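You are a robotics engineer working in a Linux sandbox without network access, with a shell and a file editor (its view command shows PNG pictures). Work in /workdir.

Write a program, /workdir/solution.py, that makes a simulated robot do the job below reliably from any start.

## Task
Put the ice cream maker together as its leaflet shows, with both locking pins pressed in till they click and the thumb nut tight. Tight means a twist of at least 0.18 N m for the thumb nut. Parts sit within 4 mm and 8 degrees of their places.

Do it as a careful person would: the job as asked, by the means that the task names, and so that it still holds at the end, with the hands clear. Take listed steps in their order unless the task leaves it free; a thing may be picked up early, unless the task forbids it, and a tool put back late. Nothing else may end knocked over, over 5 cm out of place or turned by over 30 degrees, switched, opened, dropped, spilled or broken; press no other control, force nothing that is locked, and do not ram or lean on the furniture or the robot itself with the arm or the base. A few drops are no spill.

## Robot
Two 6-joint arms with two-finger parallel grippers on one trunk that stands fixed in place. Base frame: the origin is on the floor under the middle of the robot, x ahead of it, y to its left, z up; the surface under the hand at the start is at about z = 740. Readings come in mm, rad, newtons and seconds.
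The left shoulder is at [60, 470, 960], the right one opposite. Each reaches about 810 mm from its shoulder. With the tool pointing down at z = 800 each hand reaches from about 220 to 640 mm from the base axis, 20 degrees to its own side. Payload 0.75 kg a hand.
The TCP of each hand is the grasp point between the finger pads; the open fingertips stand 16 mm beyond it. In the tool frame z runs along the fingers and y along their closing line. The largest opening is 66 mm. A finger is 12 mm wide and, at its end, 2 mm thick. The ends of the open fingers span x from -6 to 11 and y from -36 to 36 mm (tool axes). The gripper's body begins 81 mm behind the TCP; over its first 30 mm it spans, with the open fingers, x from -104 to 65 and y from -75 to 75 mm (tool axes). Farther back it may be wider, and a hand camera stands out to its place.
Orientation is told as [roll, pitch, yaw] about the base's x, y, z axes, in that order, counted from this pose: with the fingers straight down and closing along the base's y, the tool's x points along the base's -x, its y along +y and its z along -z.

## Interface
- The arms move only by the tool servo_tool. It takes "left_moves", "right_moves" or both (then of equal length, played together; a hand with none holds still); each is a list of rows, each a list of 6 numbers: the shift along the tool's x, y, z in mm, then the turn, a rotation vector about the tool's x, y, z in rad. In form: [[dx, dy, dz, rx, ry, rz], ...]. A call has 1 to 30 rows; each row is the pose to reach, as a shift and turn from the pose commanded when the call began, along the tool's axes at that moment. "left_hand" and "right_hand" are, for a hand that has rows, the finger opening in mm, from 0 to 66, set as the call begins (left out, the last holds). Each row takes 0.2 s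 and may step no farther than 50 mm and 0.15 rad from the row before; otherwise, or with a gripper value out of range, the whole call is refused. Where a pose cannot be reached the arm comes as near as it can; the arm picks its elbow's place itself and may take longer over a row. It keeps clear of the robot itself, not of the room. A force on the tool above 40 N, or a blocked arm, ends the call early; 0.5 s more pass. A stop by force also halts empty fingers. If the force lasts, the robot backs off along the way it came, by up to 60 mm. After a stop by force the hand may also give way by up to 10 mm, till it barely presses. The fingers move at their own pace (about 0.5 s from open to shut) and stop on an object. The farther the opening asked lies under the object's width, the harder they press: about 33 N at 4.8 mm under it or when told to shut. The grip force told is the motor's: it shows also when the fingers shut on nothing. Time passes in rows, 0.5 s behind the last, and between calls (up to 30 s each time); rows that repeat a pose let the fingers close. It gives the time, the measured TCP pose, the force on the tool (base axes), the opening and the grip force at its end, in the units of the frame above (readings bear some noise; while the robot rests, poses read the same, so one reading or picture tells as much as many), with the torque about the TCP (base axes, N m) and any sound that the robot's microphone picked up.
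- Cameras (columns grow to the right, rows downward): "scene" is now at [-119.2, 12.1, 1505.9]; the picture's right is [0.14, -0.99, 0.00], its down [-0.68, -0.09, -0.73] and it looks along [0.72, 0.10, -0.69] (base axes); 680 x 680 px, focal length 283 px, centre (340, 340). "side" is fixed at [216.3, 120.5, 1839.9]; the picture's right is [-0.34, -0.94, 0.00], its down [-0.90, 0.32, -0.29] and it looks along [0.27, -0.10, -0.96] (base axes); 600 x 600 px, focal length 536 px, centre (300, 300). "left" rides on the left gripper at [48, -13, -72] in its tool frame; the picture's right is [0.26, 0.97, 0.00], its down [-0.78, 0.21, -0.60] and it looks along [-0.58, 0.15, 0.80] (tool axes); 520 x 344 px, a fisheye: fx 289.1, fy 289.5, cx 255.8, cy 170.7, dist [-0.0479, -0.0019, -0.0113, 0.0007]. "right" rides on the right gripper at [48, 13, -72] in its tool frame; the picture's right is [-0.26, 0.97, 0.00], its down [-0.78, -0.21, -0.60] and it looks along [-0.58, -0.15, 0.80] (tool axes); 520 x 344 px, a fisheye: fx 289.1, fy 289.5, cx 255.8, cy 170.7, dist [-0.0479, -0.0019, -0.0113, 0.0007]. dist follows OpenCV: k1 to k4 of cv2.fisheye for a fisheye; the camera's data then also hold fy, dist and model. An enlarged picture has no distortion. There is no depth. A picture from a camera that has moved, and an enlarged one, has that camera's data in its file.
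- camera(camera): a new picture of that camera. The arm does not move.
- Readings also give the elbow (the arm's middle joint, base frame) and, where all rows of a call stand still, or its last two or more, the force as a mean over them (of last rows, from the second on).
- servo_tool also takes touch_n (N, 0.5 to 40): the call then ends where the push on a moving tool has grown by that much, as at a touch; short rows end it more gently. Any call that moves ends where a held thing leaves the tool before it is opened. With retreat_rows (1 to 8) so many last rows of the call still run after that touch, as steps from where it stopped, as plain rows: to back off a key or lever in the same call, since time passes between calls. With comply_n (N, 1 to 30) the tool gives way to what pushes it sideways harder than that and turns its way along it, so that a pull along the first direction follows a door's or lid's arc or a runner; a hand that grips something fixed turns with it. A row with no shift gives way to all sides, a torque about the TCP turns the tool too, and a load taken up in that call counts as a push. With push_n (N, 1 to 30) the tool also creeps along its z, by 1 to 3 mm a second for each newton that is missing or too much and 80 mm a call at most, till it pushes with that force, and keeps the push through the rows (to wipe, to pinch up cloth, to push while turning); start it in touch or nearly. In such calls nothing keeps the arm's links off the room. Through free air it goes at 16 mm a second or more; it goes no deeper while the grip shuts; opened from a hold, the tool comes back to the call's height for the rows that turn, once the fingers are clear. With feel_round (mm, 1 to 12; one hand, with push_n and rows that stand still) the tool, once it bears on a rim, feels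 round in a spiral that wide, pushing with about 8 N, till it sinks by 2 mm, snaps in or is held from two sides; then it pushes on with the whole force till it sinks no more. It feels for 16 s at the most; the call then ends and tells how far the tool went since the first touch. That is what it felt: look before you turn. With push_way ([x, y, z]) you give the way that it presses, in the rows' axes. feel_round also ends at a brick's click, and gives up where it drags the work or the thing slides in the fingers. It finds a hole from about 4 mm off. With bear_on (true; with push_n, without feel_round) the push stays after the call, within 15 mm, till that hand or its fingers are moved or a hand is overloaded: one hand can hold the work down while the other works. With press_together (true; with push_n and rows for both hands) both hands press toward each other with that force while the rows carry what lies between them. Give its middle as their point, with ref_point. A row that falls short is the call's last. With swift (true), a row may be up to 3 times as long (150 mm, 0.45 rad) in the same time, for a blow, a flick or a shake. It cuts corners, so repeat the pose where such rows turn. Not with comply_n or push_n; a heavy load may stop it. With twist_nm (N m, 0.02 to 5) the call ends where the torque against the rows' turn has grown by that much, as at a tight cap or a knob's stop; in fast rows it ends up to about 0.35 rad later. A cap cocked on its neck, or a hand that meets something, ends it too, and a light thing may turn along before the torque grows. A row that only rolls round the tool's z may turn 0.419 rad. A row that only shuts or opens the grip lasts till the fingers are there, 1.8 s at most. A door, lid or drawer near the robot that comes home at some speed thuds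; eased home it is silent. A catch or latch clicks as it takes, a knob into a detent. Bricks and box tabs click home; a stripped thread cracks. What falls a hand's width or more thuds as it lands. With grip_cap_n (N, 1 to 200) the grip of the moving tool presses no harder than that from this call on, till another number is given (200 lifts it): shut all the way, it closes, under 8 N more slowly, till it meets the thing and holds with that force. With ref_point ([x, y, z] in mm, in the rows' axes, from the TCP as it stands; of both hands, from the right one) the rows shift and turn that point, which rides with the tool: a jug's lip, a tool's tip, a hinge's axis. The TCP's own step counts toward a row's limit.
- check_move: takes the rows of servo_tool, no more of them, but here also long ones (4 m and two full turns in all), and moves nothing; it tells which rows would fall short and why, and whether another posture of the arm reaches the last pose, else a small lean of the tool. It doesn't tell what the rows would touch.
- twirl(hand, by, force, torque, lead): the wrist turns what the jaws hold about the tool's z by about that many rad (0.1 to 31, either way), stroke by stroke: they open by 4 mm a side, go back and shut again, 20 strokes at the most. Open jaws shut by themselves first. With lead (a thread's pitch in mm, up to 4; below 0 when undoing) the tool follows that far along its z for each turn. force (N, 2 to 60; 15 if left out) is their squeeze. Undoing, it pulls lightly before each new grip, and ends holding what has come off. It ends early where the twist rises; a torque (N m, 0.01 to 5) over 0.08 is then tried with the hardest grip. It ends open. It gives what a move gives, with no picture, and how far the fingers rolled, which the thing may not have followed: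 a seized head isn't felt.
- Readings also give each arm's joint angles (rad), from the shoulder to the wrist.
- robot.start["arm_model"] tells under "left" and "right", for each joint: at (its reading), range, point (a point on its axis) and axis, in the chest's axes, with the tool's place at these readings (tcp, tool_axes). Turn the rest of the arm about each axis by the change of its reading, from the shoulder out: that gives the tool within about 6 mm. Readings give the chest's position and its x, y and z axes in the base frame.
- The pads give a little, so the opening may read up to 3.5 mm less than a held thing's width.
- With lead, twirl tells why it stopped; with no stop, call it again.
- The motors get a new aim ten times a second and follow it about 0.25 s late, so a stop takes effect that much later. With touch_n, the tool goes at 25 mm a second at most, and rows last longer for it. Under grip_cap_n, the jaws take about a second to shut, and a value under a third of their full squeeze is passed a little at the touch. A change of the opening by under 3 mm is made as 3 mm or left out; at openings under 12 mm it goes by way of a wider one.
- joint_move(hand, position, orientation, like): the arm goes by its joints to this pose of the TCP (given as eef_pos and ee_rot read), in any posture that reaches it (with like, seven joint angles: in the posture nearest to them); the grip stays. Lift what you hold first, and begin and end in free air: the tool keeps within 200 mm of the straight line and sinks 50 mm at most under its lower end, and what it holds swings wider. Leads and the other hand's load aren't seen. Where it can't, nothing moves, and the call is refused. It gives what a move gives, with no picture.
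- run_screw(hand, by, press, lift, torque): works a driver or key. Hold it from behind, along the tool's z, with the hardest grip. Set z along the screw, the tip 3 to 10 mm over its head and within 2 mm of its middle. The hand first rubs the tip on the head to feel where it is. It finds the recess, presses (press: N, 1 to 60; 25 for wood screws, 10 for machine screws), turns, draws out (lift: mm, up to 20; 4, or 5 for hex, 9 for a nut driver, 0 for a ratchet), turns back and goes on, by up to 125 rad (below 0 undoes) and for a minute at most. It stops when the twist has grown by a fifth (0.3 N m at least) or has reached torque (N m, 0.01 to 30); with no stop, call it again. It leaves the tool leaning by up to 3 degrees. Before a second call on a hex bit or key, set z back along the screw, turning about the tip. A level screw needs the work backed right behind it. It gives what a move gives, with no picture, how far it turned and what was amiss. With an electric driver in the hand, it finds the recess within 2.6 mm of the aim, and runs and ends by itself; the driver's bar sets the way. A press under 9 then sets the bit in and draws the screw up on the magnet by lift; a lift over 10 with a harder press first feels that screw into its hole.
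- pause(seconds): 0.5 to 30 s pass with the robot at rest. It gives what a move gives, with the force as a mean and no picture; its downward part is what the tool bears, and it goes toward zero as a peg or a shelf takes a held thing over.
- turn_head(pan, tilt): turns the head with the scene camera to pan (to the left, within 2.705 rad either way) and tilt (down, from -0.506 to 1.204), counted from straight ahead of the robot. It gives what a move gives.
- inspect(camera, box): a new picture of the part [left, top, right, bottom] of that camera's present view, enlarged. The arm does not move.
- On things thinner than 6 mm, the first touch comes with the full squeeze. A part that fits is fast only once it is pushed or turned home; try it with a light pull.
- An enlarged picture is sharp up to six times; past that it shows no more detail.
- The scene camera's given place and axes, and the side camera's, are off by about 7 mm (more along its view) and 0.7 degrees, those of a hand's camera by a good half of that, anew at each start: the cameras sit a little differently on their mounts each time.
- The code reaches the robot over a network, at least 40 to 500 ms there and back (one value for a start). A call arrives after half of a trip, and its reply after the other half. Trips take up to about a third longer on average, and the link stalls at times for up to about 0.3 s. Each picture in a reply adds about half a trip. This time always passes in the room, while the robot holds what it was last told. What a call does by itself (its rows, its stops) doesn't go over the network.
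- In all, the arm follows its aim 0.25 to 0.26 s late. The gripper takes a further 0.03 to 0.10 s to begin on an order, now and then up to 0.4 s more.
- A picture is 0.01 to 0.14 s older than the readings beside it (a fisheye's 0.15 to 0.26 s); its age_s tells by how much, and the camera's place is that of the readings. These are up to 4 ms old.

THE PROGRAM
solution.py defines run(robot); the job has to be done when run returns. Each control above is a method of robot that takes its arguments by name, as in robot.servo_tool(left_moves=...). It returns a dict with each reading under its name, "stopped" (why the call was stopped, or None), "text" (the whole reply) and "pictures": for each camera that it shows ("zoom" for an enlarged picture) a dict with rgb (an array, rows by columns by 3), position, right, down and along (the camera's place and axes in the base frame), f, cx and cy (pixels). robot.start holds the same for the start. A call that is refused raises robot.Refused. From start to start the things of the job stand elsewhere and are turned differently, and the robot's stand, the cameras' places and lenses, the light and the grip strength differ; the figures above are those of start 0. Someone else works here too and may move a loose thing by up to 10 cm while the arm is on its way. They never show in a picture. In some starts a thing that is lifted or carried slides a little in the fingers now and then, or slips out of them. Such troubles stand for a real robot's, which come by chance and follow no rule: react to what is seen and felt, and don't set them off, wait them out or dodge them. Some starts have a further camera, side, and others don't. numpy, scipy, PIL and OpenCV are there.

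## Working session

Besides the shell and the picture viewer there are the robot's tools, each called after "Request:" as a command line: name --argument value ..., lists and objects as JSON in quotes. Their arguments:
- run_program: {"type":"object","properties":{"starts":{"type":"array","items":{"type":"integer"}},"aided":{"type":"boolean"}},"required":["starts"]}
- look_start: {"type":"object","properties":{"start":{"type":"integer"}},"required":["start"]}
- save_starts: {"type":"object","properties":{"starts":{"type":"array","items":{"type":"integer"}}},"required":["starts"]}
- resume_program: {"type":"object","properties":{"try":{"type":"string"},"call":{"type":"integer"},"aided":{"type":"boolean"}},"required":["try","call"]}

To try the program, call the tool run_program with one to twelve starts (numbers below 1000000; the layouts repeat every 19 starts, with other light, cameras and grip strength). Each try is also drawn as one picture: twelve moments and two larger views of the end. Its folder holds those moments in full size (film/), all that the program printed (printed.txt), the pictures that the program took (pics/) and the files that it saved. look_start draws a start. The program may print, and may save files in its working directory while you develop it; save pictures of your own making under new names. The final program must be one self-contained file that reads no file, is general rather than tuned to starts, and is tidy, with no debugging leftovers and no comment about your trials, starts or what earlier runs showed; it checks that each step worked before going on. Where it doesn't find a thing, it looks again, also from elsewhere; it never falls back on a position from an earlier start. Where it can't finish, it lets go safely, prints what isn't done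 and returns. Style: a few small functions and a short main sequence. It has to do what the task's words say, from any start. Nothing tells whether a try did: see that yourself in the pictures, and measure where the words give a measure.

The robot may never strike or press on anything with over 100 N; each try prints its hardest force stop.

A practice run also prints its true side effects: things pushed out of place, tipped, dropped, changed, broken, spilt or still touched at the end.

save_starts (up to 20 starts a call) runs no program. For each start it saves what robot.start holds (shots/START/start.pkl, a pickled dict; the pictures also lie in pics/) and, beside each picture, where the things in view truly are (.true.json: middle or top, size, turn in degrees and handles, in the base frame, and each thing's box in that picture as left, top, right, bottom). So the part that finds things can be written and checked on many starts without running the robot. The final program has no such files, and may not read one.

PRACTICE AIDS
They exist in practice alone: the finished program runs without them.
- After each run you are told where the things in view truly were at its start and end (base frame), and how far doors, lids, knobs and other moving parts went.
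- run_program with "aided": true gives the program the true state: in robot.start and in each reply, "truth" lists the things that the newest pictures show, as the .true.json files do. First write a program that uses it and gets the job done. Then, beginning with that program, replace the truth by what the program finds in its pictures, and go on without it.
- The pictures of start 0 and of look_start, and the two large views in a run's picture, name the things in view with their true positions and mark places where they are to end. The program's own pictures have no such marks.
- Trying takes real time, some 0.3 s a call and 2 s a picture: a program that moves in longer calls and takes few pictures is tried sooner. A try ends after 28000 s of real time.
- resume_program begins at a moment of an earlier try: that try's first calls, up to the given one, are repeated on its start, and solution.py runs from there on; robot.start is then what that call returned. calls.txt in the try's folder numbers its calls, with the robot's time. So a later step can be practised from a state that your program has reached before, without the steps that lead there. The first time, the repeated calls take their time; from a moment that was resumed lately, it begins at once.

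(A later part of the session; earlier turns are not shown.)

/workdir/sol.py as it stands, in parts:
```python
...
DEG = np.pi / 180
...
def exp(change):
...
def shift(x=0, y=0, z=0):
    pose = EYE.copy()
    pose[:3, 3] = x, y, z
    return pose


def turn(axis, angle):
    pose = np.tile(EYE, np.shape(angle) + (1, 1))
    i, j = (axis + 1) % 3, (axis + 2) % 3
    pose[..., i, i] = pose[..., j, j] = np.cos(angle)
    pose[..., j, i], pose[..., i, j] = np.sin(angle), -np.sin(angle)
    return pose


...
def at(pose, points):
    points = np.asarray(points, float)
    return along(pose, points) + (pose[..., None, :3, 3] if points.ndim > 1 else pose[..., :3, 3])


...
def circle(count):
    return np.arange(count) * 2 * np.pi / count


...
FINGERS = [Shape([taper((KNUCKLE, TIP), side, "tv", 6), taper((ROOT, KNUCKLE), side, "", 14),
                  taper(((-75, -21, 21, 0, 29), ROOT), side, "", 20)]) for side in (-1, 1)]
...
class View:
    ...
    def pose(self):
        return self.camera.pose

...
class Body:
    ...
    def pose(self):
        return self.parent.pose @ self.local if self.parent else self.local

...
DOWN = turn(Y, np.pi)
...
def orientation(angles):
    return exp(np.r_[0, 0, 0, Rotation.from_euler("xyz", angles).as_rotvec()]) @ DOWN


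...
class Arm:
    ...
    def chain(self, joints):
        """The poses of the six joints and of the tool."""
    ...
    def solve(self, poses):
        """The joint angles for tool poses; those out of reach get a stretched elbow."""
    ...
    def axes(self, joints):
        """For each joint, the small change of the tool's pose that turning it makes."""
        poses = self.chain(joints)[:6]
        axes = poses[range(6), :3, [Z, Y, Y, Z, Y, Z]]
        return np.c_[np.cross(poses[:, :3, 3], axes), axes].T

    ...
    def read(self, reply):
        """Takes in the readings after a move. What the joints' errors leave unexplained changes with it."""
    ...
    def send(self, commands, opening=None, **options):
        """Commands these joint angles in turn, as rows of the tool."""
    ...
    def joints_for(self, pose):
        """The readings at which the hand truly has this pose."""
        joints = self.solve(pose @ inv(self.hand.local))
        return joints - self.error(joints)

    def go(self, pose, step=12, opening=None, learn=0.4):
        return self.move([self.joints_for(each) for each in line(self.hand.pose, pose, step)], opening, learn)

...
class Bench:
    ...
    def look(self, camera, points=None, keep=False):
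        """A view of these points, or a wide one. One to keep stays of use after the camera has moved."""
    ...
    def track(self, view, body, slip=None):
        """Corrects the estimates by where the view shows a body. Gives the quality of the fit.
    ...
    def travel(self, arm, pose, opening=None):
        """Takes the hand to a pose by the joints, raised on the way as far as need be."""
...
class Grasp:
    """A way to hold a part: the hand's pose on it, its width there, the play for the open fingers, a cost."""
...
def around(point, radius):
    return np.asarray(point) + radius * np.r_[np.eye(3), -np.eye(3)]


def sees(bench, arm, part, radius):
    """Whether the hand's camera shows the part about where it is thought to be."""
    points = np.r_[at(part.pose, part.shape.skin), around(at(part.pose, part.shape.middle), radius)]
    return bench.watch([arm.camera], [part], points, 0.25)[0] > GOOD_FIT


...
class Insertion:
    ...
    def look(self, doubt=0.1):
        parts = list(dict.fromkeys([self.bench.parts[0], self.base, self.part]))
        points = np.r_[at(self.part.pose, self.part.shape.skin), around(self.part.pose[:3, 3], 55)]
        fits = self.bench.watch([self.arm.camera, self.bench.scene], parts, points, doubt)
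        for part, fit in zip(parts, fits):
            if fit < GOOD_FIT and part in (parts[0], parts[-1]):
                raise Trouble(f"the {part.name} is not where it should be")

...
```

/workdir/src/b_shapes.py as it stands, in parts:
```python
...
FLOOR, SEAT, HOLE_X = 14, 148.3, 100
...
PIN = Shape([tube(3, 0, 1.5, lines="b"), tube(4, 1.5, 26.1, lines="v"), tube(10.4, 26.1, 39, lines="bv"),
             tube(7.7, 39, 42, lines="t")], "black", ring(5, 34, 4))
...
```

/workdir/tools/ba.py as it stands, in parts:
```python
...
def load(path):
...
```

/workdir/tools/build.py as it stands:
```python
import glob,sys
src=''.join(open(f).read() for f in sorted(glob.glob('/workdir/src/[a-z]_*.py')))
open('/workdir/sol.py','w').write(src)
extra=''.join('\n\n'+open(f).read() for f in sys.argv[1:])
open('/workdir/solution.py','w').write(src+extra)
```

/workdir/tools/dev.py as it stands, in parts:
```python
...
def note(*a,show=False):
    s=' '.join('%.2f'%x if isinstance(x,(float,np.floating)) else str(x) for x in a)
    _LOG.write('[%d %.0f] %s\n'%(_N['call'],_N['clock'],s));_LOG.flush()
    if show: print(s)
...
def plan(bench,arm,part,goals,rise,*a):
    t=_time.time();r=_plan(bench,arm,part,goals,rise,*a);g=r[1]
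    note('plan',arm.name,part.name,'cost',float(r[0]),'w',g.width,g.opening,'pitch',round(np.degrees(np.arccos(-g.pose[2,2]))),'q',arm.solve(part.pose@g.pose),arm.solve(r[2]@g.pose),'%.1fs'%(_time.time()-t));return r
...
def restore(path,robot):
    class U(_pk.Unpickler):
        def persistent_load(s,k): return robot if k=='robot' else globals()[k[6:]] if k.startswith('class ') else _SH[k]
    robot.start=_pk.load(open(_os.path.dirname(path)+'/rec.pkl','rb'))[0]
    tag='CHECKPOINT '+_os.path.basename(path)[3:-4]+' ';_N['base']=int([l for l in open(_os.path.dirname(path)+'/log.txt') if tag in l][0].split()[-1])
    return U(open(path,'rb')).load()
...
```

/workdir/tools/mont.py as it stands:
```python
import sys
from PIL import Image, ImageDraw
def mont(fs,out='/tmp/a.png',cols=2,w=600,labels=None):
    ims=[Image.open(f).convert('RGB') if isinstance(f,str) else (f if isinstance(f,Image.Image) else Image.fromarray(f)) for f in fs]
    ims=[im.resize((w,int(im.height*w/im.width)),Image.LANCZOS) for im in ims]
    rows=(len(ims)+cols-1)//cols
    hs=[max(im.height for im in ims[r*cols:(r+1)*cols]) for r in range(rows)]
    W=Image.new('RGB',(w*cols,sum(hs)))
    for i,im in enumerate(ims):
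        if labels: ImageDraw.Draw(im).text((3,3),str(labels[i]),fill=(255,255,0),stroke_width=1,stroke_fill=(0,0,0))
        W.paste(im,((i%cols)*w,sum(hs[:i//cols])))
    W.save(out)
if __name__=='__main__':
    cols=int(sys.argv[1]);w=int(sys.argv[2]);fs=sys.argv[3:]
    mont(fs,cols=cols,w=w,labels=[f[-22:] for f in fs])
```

View /tmp/a.png

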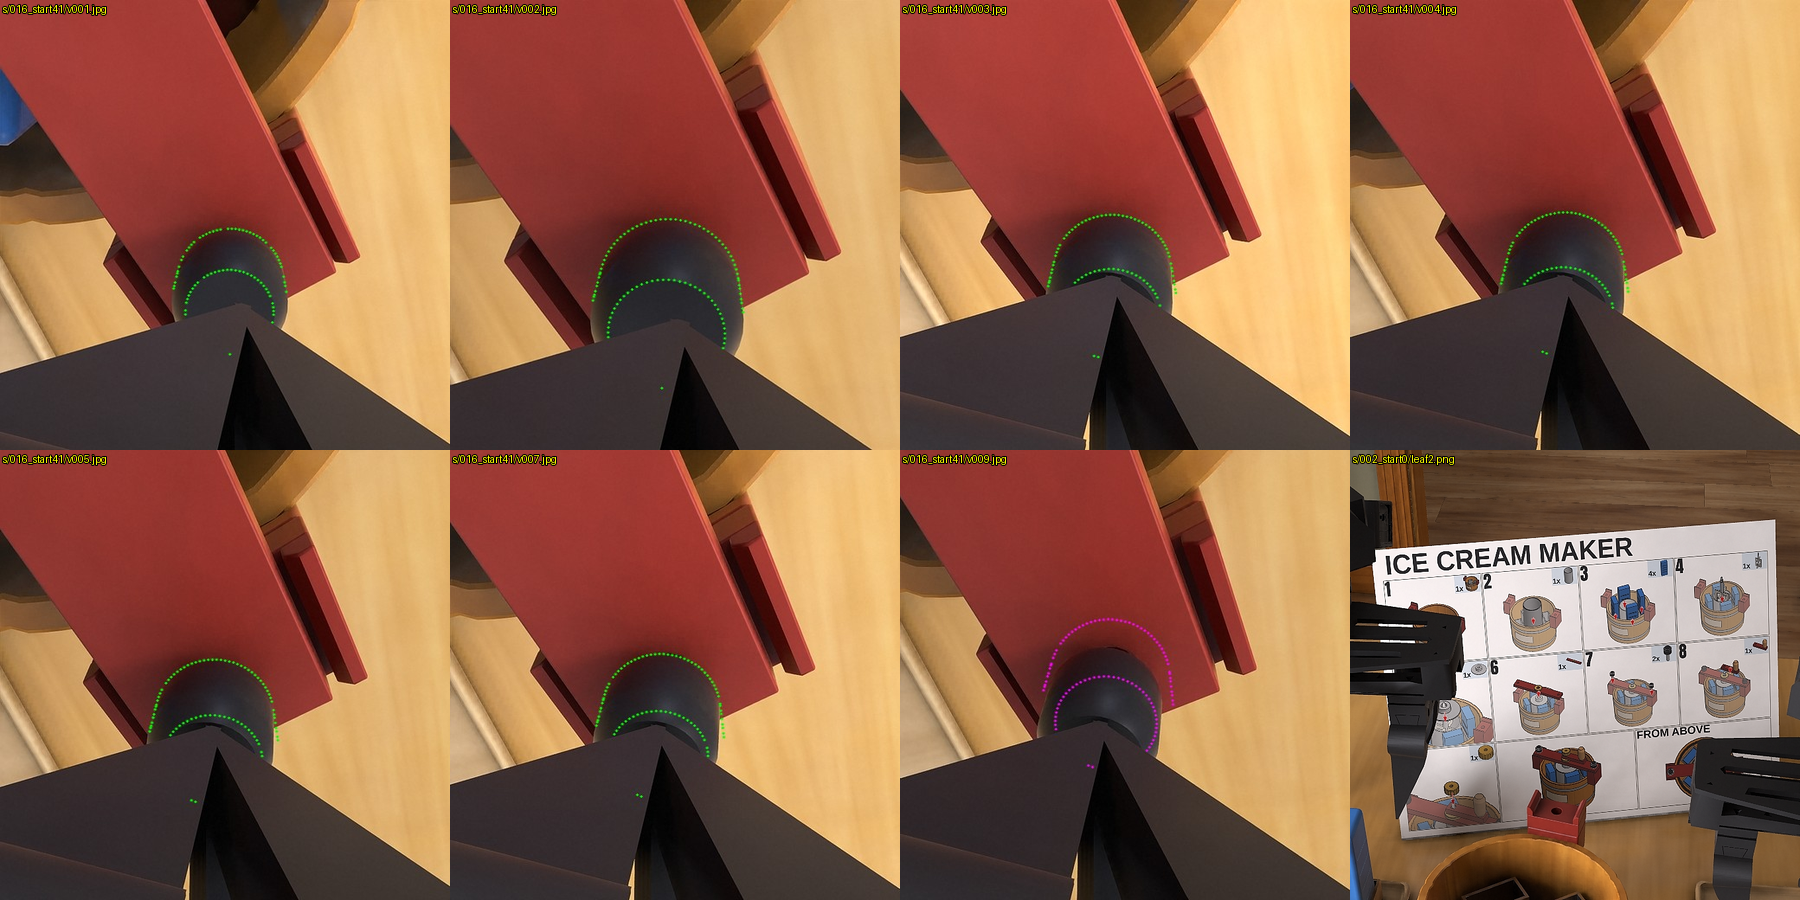

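```bash
cd /workdir; python3 - <<'E'
import cv2,glob
for f in ['runs/002_start0/leaf.png','runs/002_start0/leaf2.png']: print(cv2.imread(f).shape)
im=cv2.imread('runs/002_start0/leaf2.png');h,w=im.shape[:2]
c=im[int(h*.42):int(h*.85),int(w*.15):int(w*.98)]
cv2.imwrite('/tmp/a.png',cv2.resize(c,None,fx=1600/c.shape[1],fy=1600/c.shape[1],interpolation=cv2.INTER_CUBIC))
E
ls runs/002_start0 runs/003* | head -40
```

```text
(600, 600, 3)
(680, 680, 3)
runs/002_start0:
calls.txt
film
film.png
leaf.png
leaf2.png
pics
printed.txt
solution.py
z0.png
z1.png
z2.png
z3.png
z4.png
z5.png
z6.png

runs/003_start0:
calls.txt
film
film.png
log.pkl
pics
printed.txt
solution.py
```

View /tmp/a.png

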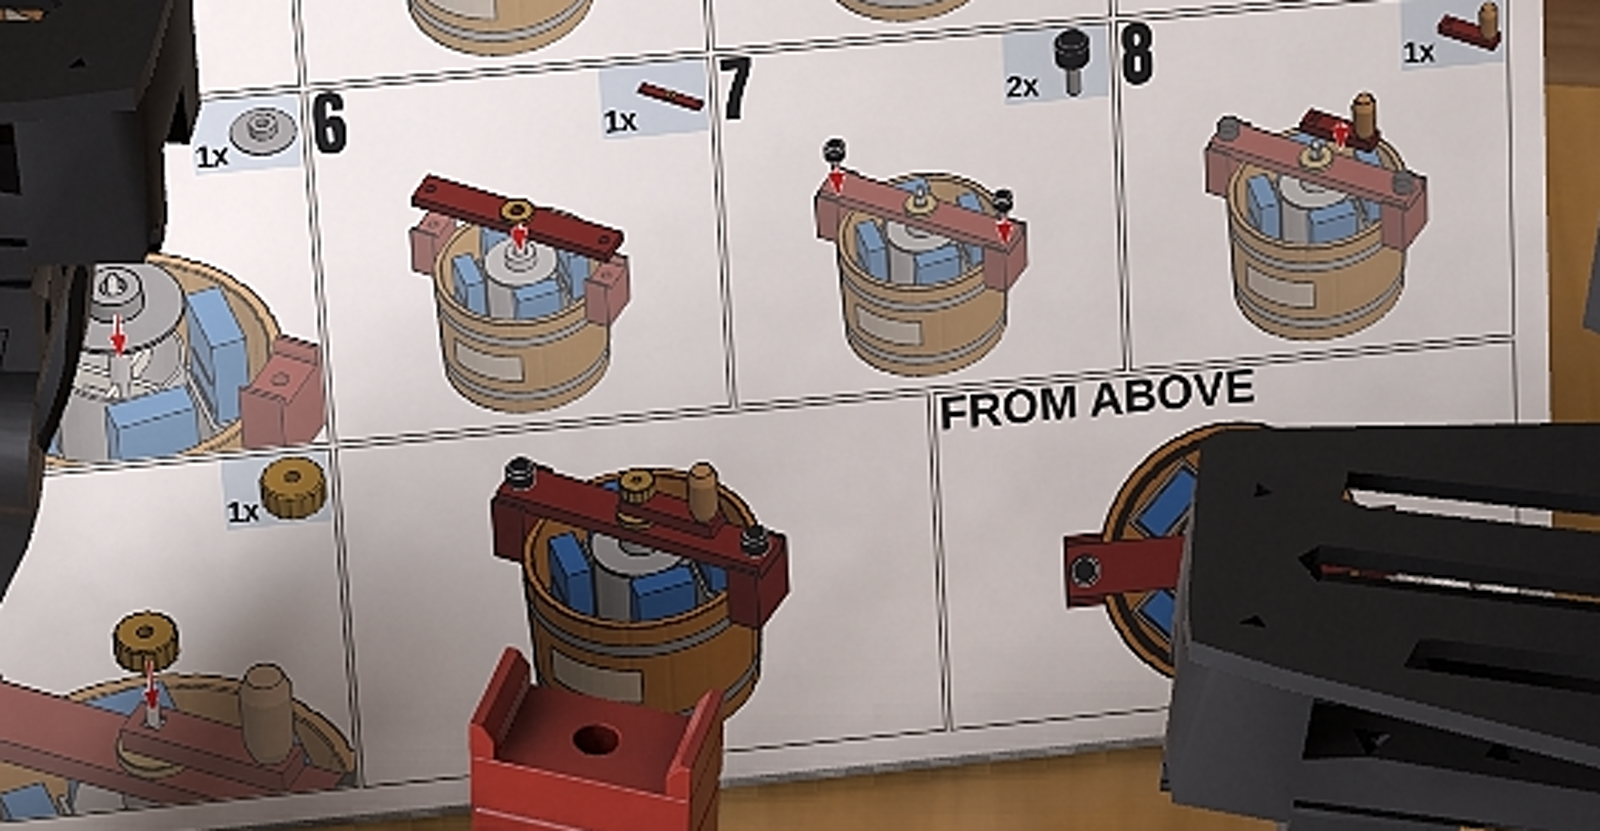

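```bash
cd /workdir; cat > e3.py <<'E'
def txt(r): return [l[:300] for l in r['text'].split('\n') if not l.startswith(('left','right_','right j','chest','head','truth','clock'))]
def tru(robot,name): return [(t['centre'],t['tilt'],t['foot_top_z']) for t in robot.truth if t['name']==name]
STIFFNESS=1000*np.array([43,240,227,10,37,10])
@guarded
def run(robot):
    b=restore('/workdir/runs/015_start41/ck_pin.pkl',robot);tub=b.parts[0]
    pin=[p for p in b.parts if p.shape is PIN and p.parent is tub][0];arm=b.arms[0]
    P=[Grasp(turn(Z,y)@shift(z=42)@turn(Y,p*DEG)@DOWN@shift(-4.2+4.9*np.sign(p),0,-16),-8,4,(p/15)**2) for y in circle(24) for p in(-25,-15,15,25)]
    hole=tub.pose@shift(HOLE_X*np.sign(pin.local[0,3]),0,SEAT-14.4)
    c,g,_=plan(b,arm,pin,(shift(z=9)@hole)[None],0,P)
    g=inv(hole)@pin.pose@g.pose; 
    c,g,_=plan(b,arm,pin,pin.pose[None],0,P)
    yaw=inv(hole)@pin.pose;hole=hole@turn(Z,np.arctan2(yaw[1,0],yaw[0,0]))
    tip=at(inv(g.pose),[0,0,42]);note('tip',tip,show=True)
    b.travel(arm,hole@shift(z=35)@g.pose,0);sees(b,arm,pin,40)
    top=lambda:shift(*at(pin.pose,[0,0,42])-at(hole,[0,0,42]))@hole
    for k in range(2): arm.go(shift(z=8)@top()@g.pose,6)
    sees(b,arm,pin,30)
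    note('top',at(inv(hole),at(pin.pose,[0,0,42])),show=True)
    for k in range(2): arm.go(shift(z=3)@top()@g.pose,6,learn=0)
    arm.go(shift(z=-1)@top()@g.pose,6,learn=0)
    note('tip',at(inv(hole)@arm.hand.pose,tip),show=True)
    for F in(4,8,12,16,20,24,28,31,34,37):
        p=at(arm.hand.pose,tip);z=at(inv(hole),p)[2]-42
        q=arm.joints_for(hole@shift(z=z)@g.pose);A=arm.axes(q)
        give=-F*(A[Z]+np.cross(A[3:].T,p)[:,Z])/STIFFNESS
        r=arm.send([q-arm.lags.mean(0)+give]*4)
        note(F,r.get('left_mean force'),'tip',at(inv(hole)@arm.hand.pose,tip)-[0,0,42],'dq',np.degrees(arm.joints-q),txt(r),show=True)
        if F%8==0 or 'click' in r['text']:
            v=b.look(arm.camera,around(at(pin.pose,[0,0,25]),35));b.track(v,pin)
            note(tru(robot,'locking pin')[-1],show=True)
        if 'click' in r['text']: break
    arm.go(shift(z=40)@arm.hand.pose,learn=0);sees(b,arm,pin,40);note(tru(robot,'locking pin')[-1],show=True)
E
python3 tools/build.py tools/dev.py e3.py
```

```text
(no output)
```

Request:
resume_program --try "015_start41" --call 338 --aided true

```text
start 41: the program ran to its end; ended at 738 s after 18 calls; force stops 1, the hardest at 40 N; side effects: ic pin2 is still touched; picture: runs/017_start41/film.png
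truly, at the start (base frame, mm): ice cream tub middle [500.0, 34.0, 818.0], turned 11.0 degrees; ice pack middle [431.0, 318.0, 808.0], turned -105.0 degrees; ice pack middle [496.0, 390.0, 808.0], turned 99.0 degrees; ice pack middle [555.0, 275.0, 808.0], turned 0.0 degrees; ice pack middle [555.0, 215.0, 808.0], turned 0.0 degrees; cream can middle [482.0, -202.0, 803.0], turned 2.0 degrees; dasher middle [646.0, -259.0, 825.0], turned -128.0 degrees; cream can lid middle [385.0, -169.0, 757.0], turned -93.0 degrees; cross bar middle [333.0, 396.0, 760.0], turned -72.0 degrees; hand crank middle [402.0, -316.0, 775.0], turned 70.0 degrees; locking pin middle [475.0, 322.0, 757.0], turned -123.0 degrees; locking pin middle [609.0, 367.0, 753.0], turned -14.0 degrees; thumb nut middle [438.0, 262.0, 754.0], turned 91.0 degrees; ice pack tray middle [470.0, 305.0, 755.0], turned -90.0 degrees; cream can tray middle [441.0, -237.0, 753.0], turned -93.0 degrees
truly, at the end (base frame, mm): ice cream tub middle [317.0, -5.0, 818.0], turned 10.0 degrees; ice pack middle [350.0, 41.0, 816.0], turned -36.0 degrees; ice pack middle [273.0, 26.0, 816.0], turned 55.0 degrees; ice pack middle [364.0, -39.0, 816.0], turned 55.0 degrees; ice pack middle [284.0, -51.0, 816.0], turned -35.0 degrees; cream can middle [318.0, -4.0, 811.0], turned 31.0 degrees; dasher middle [318.0, -4.0, 843.0], turned -81.0 degrees; cream can lid middle [318.0, -4.0, 873.0], turned -76.0 degrees; cross bar middle [317.0, -4.0, 896.0], turned -170.0 degrees; hand crank middle [402.0, -316.0, 775.0], turned 70.0 degrees; locking pin middle [483.0, 313.0, 757.0], turned -122.0 degrees; locking pin middle [414.0, 13.0, 898.0], turned 42.0 degrees; thumb nut middle [433.0, 261.0, 754.0], turned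 92.0 degrees; cream can tray middle [441.0, -237.0, 753.0], turned -93.0 degrees; ice pack tray middle [464.0, 305.0, 755.0], turned -89.0 degrees; ice cream maker leaflet middle [813.0, 138.0, 873.0], turned -70.0 degrees
tip [ 9.1  0.  16. ]
top [ 0.77 -1.33 49.89]
tip [ 1.44 -2.08 50.68]
4 [-2.43, 2.43, -0.45] tip [ 0.72 -2.93  8.39] dq [-0.16 -0.12  0.19 -0.15  0.37 -0.15] []
8 [2.74, -5.04, 5.82] tip [-1.34 -3.04  6.4 ] dq [-0.03 -0.13  0.5  -0.07  0.36 -0.04] []
([416.0, 13.0, 901.0], 1, [880.0, 922.0])
12 [1.7, -2.52, 10.88] tip [-2.49 -3.59  5.05] dq [-0.06 -0.13  0.39  0.22  0.78 -0.05] []
16 [3.54, -5.19, 17.06] tip [-3.03 -4.57  4.25] dq [-0.05 -0.23  0.37  0.15  1.11 -0.01] []
([415.0, 13.0, 899.0], 4, [877.0, 921.0])
20 [8.47, -12.54, 22.92] tip [-2.84 -4.56  3.98] dq [-0.1  -0.2   0.34  0.23  1.1  -0.09] []
24 [10.34, -15.2, 28.38] tip [-2.99 -5.14  3.65] dq [-0.11 -0.37  0.52  0.21  1.08  0.02] []
([415.0, 14.0, 898.0], 6, [876.0, 920.0])
Trouble: the left arm stopped: stopped in row 3 (left hand): the force on the tool passed its limit at 40 N (the readings are from after the stop); the commanded pose is now the measured one
st recent call last):
  File "solution.py", line 1370, in run
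    try: main(robot)
         ~~~~^^^^^^^
  File "solution.py", line 1403, in run
    r=arm.send([q-arm.lags.mean(0)+give]*4)
  File "solution.py", line 647, in send
    raise Trouble(f"the {self.name} arm stopped: {reply['stopped']}")
<run_path>.Trouble: the left arm stopped: stopped in row 3 (left hand): the force on the tool passed its limit at 40 N (the readings are from after the stop); the commanded pose is now the measured one

calls 18 pics 5 clock 737.70 real 60
```

```bash
cd /workdir; cat > t3.py <<'E'
import sys,pickle,os
sys.path[:0]=['/workdir']
from sol import *
np.set_printoptions(precision=2,suppress=True,linewidth=200)
import sol
class Fake:
    def __init__(s,st): s.start=st
class U(pickle.Unpickler):
    def persistent_load(s,k): return None if k=='robot' else getattr(sol,k[6:]) if k.startswith('class ') else {'F0':FINGERS[0],'F1':FINGERS[1]}.get(k) or getattr(sol,k)
for run,ck in(('015_start41','014_start41/ck_bar'),('017_start41','015_start41/ck_pin')):
    arm=U(open('runs/%s.pkl'%ck,'rb')).load().arms[0]
    st,rec=pickle.load(open('runs/%s/rec.pkl'%run,'rb'))
    cmd=arm.chain(arm.command)[-1];R=[]
    for k,kw,r in rec:
        if k!='servo_tool' or 'left_moves' not in kw or r['stopped']: continue
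        cmd=cmd@exp(kw['left_moves'][-1]);qc=arm.solve(cmd)
        T=shift(*r['left_eef_pos'])@orientation(r['left_ee_rot']);q=arm.solve(T)
        A=arm.axes(q);f=np.array(r.get('left_mean force',r['left_ft_force']));f=np.array(r['left_ft_force']);M=np.array(r['left_ft_torque'])*1000
        tau=A[:3].T@f+A[3:].T@(M+np.cross(T[:3,3],f))
        R.append(np.r_[tau/1000,np.degrees(q-qc),f])
    R=np.array(R);print(R[-9:])
E
python3 t3.py
```

```text
[[  1.18   0.41  -1.33  -0.35  -1.51   0.01  -0.03   1.71   0.36   0.13  -0.08   0.13   6.5   -4.    -1.1 ]
 [  0.31  -0.87  -1.09   0.2   -0.57  -0.01  -0.06   1.53  -0.4    0.06   0.72   0.09   2.6   -2.6    1.9 ]
 [ -0.38  -4.26  -6.28   0.01  -3.66   0.    -0.08   1.79   0.02  -0.04   0.1   -0.17  11.   -15.3    7.2 ]
 [ -0.27  -0.19  -1.48  -0.07  -1.26  -0.01  -0.09   1.97  -0.08   0.06   0.46   0.05   3.8   -5.7    0.2 ]
 [ -0.25   0.72  -0.26  -0.09  -0.73  -0.02  -0.11   2.05   0.13   0.16   0.1   -0.38   1.4   -2.5   -1.8 ]
 [ -0.67  -1.16  -2.31  -0.1   -1.5    0.05  -0.13   1.77   0.24   0.1    0.02  -0.12   4.1   -7.1    2.  ]
 [  0.24  -4.54  -2.33   0.14  -0.05  -0.02  -0.07   0.22  -0.26   0.02   0.18  -0.04  -0.9    1.8    7.8 ]
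 [ -0.02  -9.96  -5.37   0.18  -0.25  -0.01  -0.15  -1.28  -0.66   0.08   0.04  -0.3   -1.7    2.1   17.4 ]
 [ -0.49 -17.56 -12.16   0.18  -2.8   -0.03  -0.11  -2.81  -1.3    0.21  -0.27  -0.36   4.5   -7.3   30.5 ]]
[[  0.24  -1.63  -3.34   0.09  -2.17  -0.02  -0.09   1.65   0.53  -0.02  -0.1    0.09   7.7   -9.3    2.9 ]
 [ -0.22   0.85   0.78  -0.1    0.36   0.01  -0.08   1.62   0.47   0.     0.06  -0.25  -1.     0.7   -1.3 ]
 [  0.88   1.71   2.75   0.33   1.61  -0.02  -0.11   1.56  -0.1   -0.06   0.55   0.03  -4.3    7.9   -3.1 ]
 [  0.03  -0.09   0.52  -0.1    0.38  -0.05  -0.24   0.86   0.18  -0.16   0.07  -0.17  -2.     2.6   -0.2 ]
 [ -0.3   -4.23  -3.92  -0.01  -1.59  -0.02  -0.11   0.3    0.14  -0.2   -0.21  -0.13   3.8   -5.8    7.2 ]
 [  0.67  -6.85  -4.39   0.18  -0.86  -0.02  -0.15  -0.26  -0.31   0.01  -0.04  -0.19   1.8   -0.4   11.7 ]
 [ -0.44  -9.94  -7.08  -0.    -1.85  -0.02  -0.13  -0.9   -0.67  -0.03   0.04  -0.16   2.8   -4.9   17.  ]
 [ -0.48 -13.44 -11.05   0.04  -3.67  -0.02  -0.18  -1.42  -1.05  -0.2   -0.26  -0.34   8.6  -12.4   23.2 ]
 [ -0.82 -16.6  -13.69  -0.09  -4.61  -0.01  -0.19  -2.13  -1.2   -0.19  -0.51  -0.25  10.3  -15.5   28.5 ]]
```

```bash
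cd /workdir; python3 - <<'E'
s=open('e3.py').read()
s=s.replace("[43,240,227,10,37,10]","[300,280,550,300,400,50]")
s=s.replace("    for F in(4,8,12,16,20,24,28,31,34,37):","    I=np.zeros(6)\n    for F in(4,8,12,16,20,24,28,31,34,37):")
s=s.replace("+give]*4)","+give+I]*4);p=at(arm.hand.pose,tip);z=at(inv(hole),p)[2]-42;q=arm.joints_for(hole@shift(z=z)@g.pose);I+=.6*(q-arm.joints)")
open('e3.py','w').write(s)
E
python3 tools/build.py tools/dev.py e3.py
```

```text
(no output)
```

Request:
resume_program --try "015_start41" --call 338 --aided true

```text
start 41: the program ran to its end; ended at 746 s after 23 calls; force stops 0; side effects: none; picture: runs/018_start41/film.png
truly, at the start (base frame, mm): ice cream tub middle [500.0, 34.0, 818.0], turned 11.0 degrees; ice pack middle [431.0, 318.0, 808.0], turned -105.0 degrees; ice pack middle [496.0, 390.0, 808.0], turned 99.0 degrees; ice pack middle [555.0, 275.0, 808.0], turned 0.0 degrees; ice pack middle [555.0, 215.0, 808.0], turned 0.0 degrees; cream can middle [482.0, -202.0, 803.0], turned 2.0 degrees; dasher middle [646.0, -259.0, 825.0], turned -128.0 degrees; cream can lid middle [385.0, -169.0, 757.0], turned -93.0 degrees; cross bar middle [333.0, 396.0, 760.0], turned -72.0 degrees; hand crank middle [402.0, -316.0, 775.0], turned 70.0 degrees; locking pin middle [475.0, 322.0, 757.0], turned -123.0 degrees; locking pin middle [609.0, 367.0, 753.0], turned -14.0 degrees; thumb nut middle [438.0, 262.0, 754.0], turned 91.0 degrees; ice pack tray middle [470.0, 305.0, 755.0], turned -90.0 degrees; cream can tray middle [441.0, -237.0, 753.0], turned -93.0 degrees
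truly, at the end (base frame, mm): ice cream tub middle [318.0, -5.0, 818.0], turned 10.0 degrees; ice pack middle [350.0, 41.0, 816.0], turned -36.0 degrees; ice pack middle [273.0, 27.0, 816.0], turned 55.0 degrees; ice pack middle [364.0, -39.0, 816.0], turned 55.0 degrees; ice pack middle [284.0, -51.0, 816.0], turned -35.0 degrees; cream can middle [318.0, -4.0, 811.0], turned 31.0 degrees; dasher middle [318.0, -4.0, 843.0], turned -81.0 degrees; cream can lid middle [318.0, -4.0, 873.0], turned -76.0 degrees; cross bar middle [318.0, -4.0, 896.0], turned -170.0 degrees; hand crank middle [402.0, -316.0, 775.0], turned 70.0 degrees; locking pin middle [483.0, 313.0, 757.0], turned -122.0 degrees; locking pin middle [416.0, 12.0, 894.0], turned 42.0 degrees; thumb nut middle [433.0, 261.0, 754.0], turned 92.0 degrees; cream can tray middle [441.0, -237.0, 753.0], turned -93.0 degrees; ice pack tray middle [464.0, 305.0, 755.0], turned -89.0 degrees; ice cream maker leaflet middle [813.0, 138.0, 873.0], turned -70.0 degrees
tip [ 9.1  0.  16. ]
top [ 0.73 -1.34 49.69]
tip [ 0.41 -1.96 48.  ]
4 [-2.27, 1.61, 0.4] tip [ 0.06 -2.07  6.22] dq [-0.01 -0.19  0.3  -0.29  0.16 -0.02] []
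8 [-8.04, 9.62, 0.04] tip [-0.49 -1.35  6.01] dq [-0.05 -0.05  0.05  0.05  0.33 -0.06] []
([416.0, 13.0, 900.0], 1, [879.0, 922.0])
12 [0.92, -2.29, 7.81] tip [ 0.29 -0.02  5.95] dq [-0.04  0.1  -0.18  0.04  0.15  0.  ] []
16 [-0.41, -0.16, 9.76] tip [0.35 0.51 5.12] dq [-0.06  0.01  0.02  0.18 -0.19 -0.08] []
([416.0, 12.0, 899.0], 2, [878.0, 921.0])
20 [-4.39, 4.55, 11.85] tip [ 0.15 -0.    4.74] dq [-0.07 -0.05  0.11  0.18 -0.13 -0.08] []
24 [-3.07, 2.76, 15.5] tip [0.17 0.1  4.56] dq [ 0.02 -0.04  0.08 -0.09 -0.13  0.1 ] []
([416.0, 12.0, 899.0], 2, [878.0, 920.0])
28 [-7.98, 9.75, 15.43] tip [-0.25  0.3   4.03] dq [ 0.02  0.03 -0.06  0.03  0.03  0.07] []
31 [0.98, -1.79, 21.88] tip [0.33 0.38 3.63] dq [ 0.06  0.08 -0.13 -0.19 -0.01  0.06] []
34 [-1.37, 1.1, 22.25] tip [-0.57 -0.1  -0.46] dq [ 0.07  0.28 -0.56 -0.08  0.68  0.05] ['heard: snap']
37 [5.54, -7.4, 34.66] tip [-0.61  0.4  -0.78] dq [ 0.06  0.22 -0.43  0.02  0.44  0.11] []
([416.0, 12.0, 894.0], 0, [873.0, 915.0])
calls 23 pics 6 clock 745.40 real 145
```

```bash
cd /workdir; cat > t3.py <<'E'
import sys,pickle,os,json
sys.path[:0]=['/workdir']
from sol import *
np.set_printoptions(precision=2,suppress=True,linewidth=200)
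import sol
class U(pickle.Unpickler):
    def persistent_load(s,k): return None if k=='robot' else getattr(sol,k[6:]) if k.startswith('class ') else {'F0':FINGERS[0],'F1':FINGERS[1]}.get(k) or getattr(sol,k)
if __name__=='__main__':
  b=U(open('runs/015_start41/ck_pin.pkl','rb')).load()
  for p in b.parts: print(p.name,p.pose[:3,3],np.degrees(np.arctan2(p.pose[1,0],p.pose[0,0])))
  st,rec=pickle.load(open('runs/018_start41/rec.pkl','rb'))
  print([(k,v) for r in rec for k,v in r[2].items() if 'snap' in str(v) and k!='text'])
  for s in range(19):
    T=json.load(open('shots/%d/pics/000_scene.true.json'%s))['things']
    print(s,[(t['centre'][:2],t['yaw']) for t in T if t['name'] in('ice cream tub','hand crank','dasher')])
E
python3 t3.py; python3 tools/mont.py 4 450 runs/002_start0/z[0-6].png runs/002_start0/leaf.png
```

```text
tub [312.25  -9.1  739.77] 9.512316556986695
tray [470.74 298.92 740.24] -1.0514928965871866
cross bar [311.6   -9.14 886.93] -170.33649058019353
ice pack [344.22  36.25 753.71] 144.51536883391134
ice pack [267.3   23.12 753.81] 54.76415966473678
ice pack [359.   -43.84 753.99] 55.211929065554195
ice pack [278.35 -54.85 754.  ] -35.49686882208663
thumb nut [437.19 254.8  746.09] -79.3629465534798
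locking pin [410.6    6.55 881.92] -110.1200529719225
locking pin [457.2  326.29 759.75] -99.67961543797485
tray [ 433.46 -242.9   740.09] -4.156855739162737
can [312.11  -8.34 756.17] -35.23614721919615
lid [312.57  -8.75 862.71] 84.53450199511553
crank [ 382.42 -349.18  745.67] 69.03275056629596
dasher [314.55  -8.65 758.17] 99.27975496372495
[('heard', 'snap')]
0 [([461.0, 93.0], -11.0), ([560.0, -255.0], -89.0), ([496.0, -248.0], -96.0)]
1 [([488.0, 38.0], -166.0), ([481.0, -310.0], -94.0), ([375.0, -307.0], 32.0)]
2 [([450.0, 27.0], 95.0), ([485.0, -305.0], -90.0), ([388.0, -280.0], -149.0)]
3 [([500.0, 34.0], 11.0), ([646.0, -259.0], -128.0), ([402.0, -316.0], 70.0)]
4 [([488.0, 56.0], -174.0), ([636.0, -277.0], -104.0), ([412.0, -288.0], 159.0)]
5 [([509.0, 84.0], -91.0), ([503.0, -264.0], -94.0), ([397.0, -261.0], -15.0)]
6 [([518.0, 45.0], -1.0), ([648.0, -318.0], -124.0), ([409.0, -334.0], 47.0)]
7 [([453.0, 72.0], -91.0), ([472.0, -275.0], -87.0), ([356.0, -277.0], 50.0)]
8 [([416.0, -70.0], -91.0), ([597.0, -330.0], 15.0), ([331.0, -411.0], 87.0)]
9 [([424.0, -16.0], -90.0), ([452.0, -370.0], -96.0), ([311.0, -309.0], -32.0)]
10 [([526.0, 28.0], 84.0), ([497.0, -306.0], -86.0), ([409.0, -301.0], -48.0)]
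11 [([507.0, 81.0], -93.0), ([629.0, -149.0], 39.0), ([418.0, -284.0], 55.0)]
12 [([444.0, 79.0], 2.0), ([413.0, -285.0], -180.0), ([488.0, -242.0], 110.0)]
13 [([489.0, 35.0], 169.0), ([594.0, -232.0], -65.0), ([336.0, -330.0], -15.0)]
14 [([444.0, -13.0], -81.0), ([579.0, -333.0], -80.0), ([348.0, -320.0], 171.0)]
15 [([476.0, 23.0], -87.0), ([535.0, -305.0], -90.0), ([392.0, -272.0], 78.0)]
16 [([416.0, 28.0], 157.0), ([485.0, -305.0], -90.0), ([337.0, -305.0], 92.0)]
17 [([399.0, 23.0], 18.0), ([483.0, -304.0], -90.0), ([394.0, -295.0], 90.0)]
18 [([424.0, 48.0], -11.0), ([458.0, -301.0], -95.0), ([369.0, -283.0], -168.0)]
```

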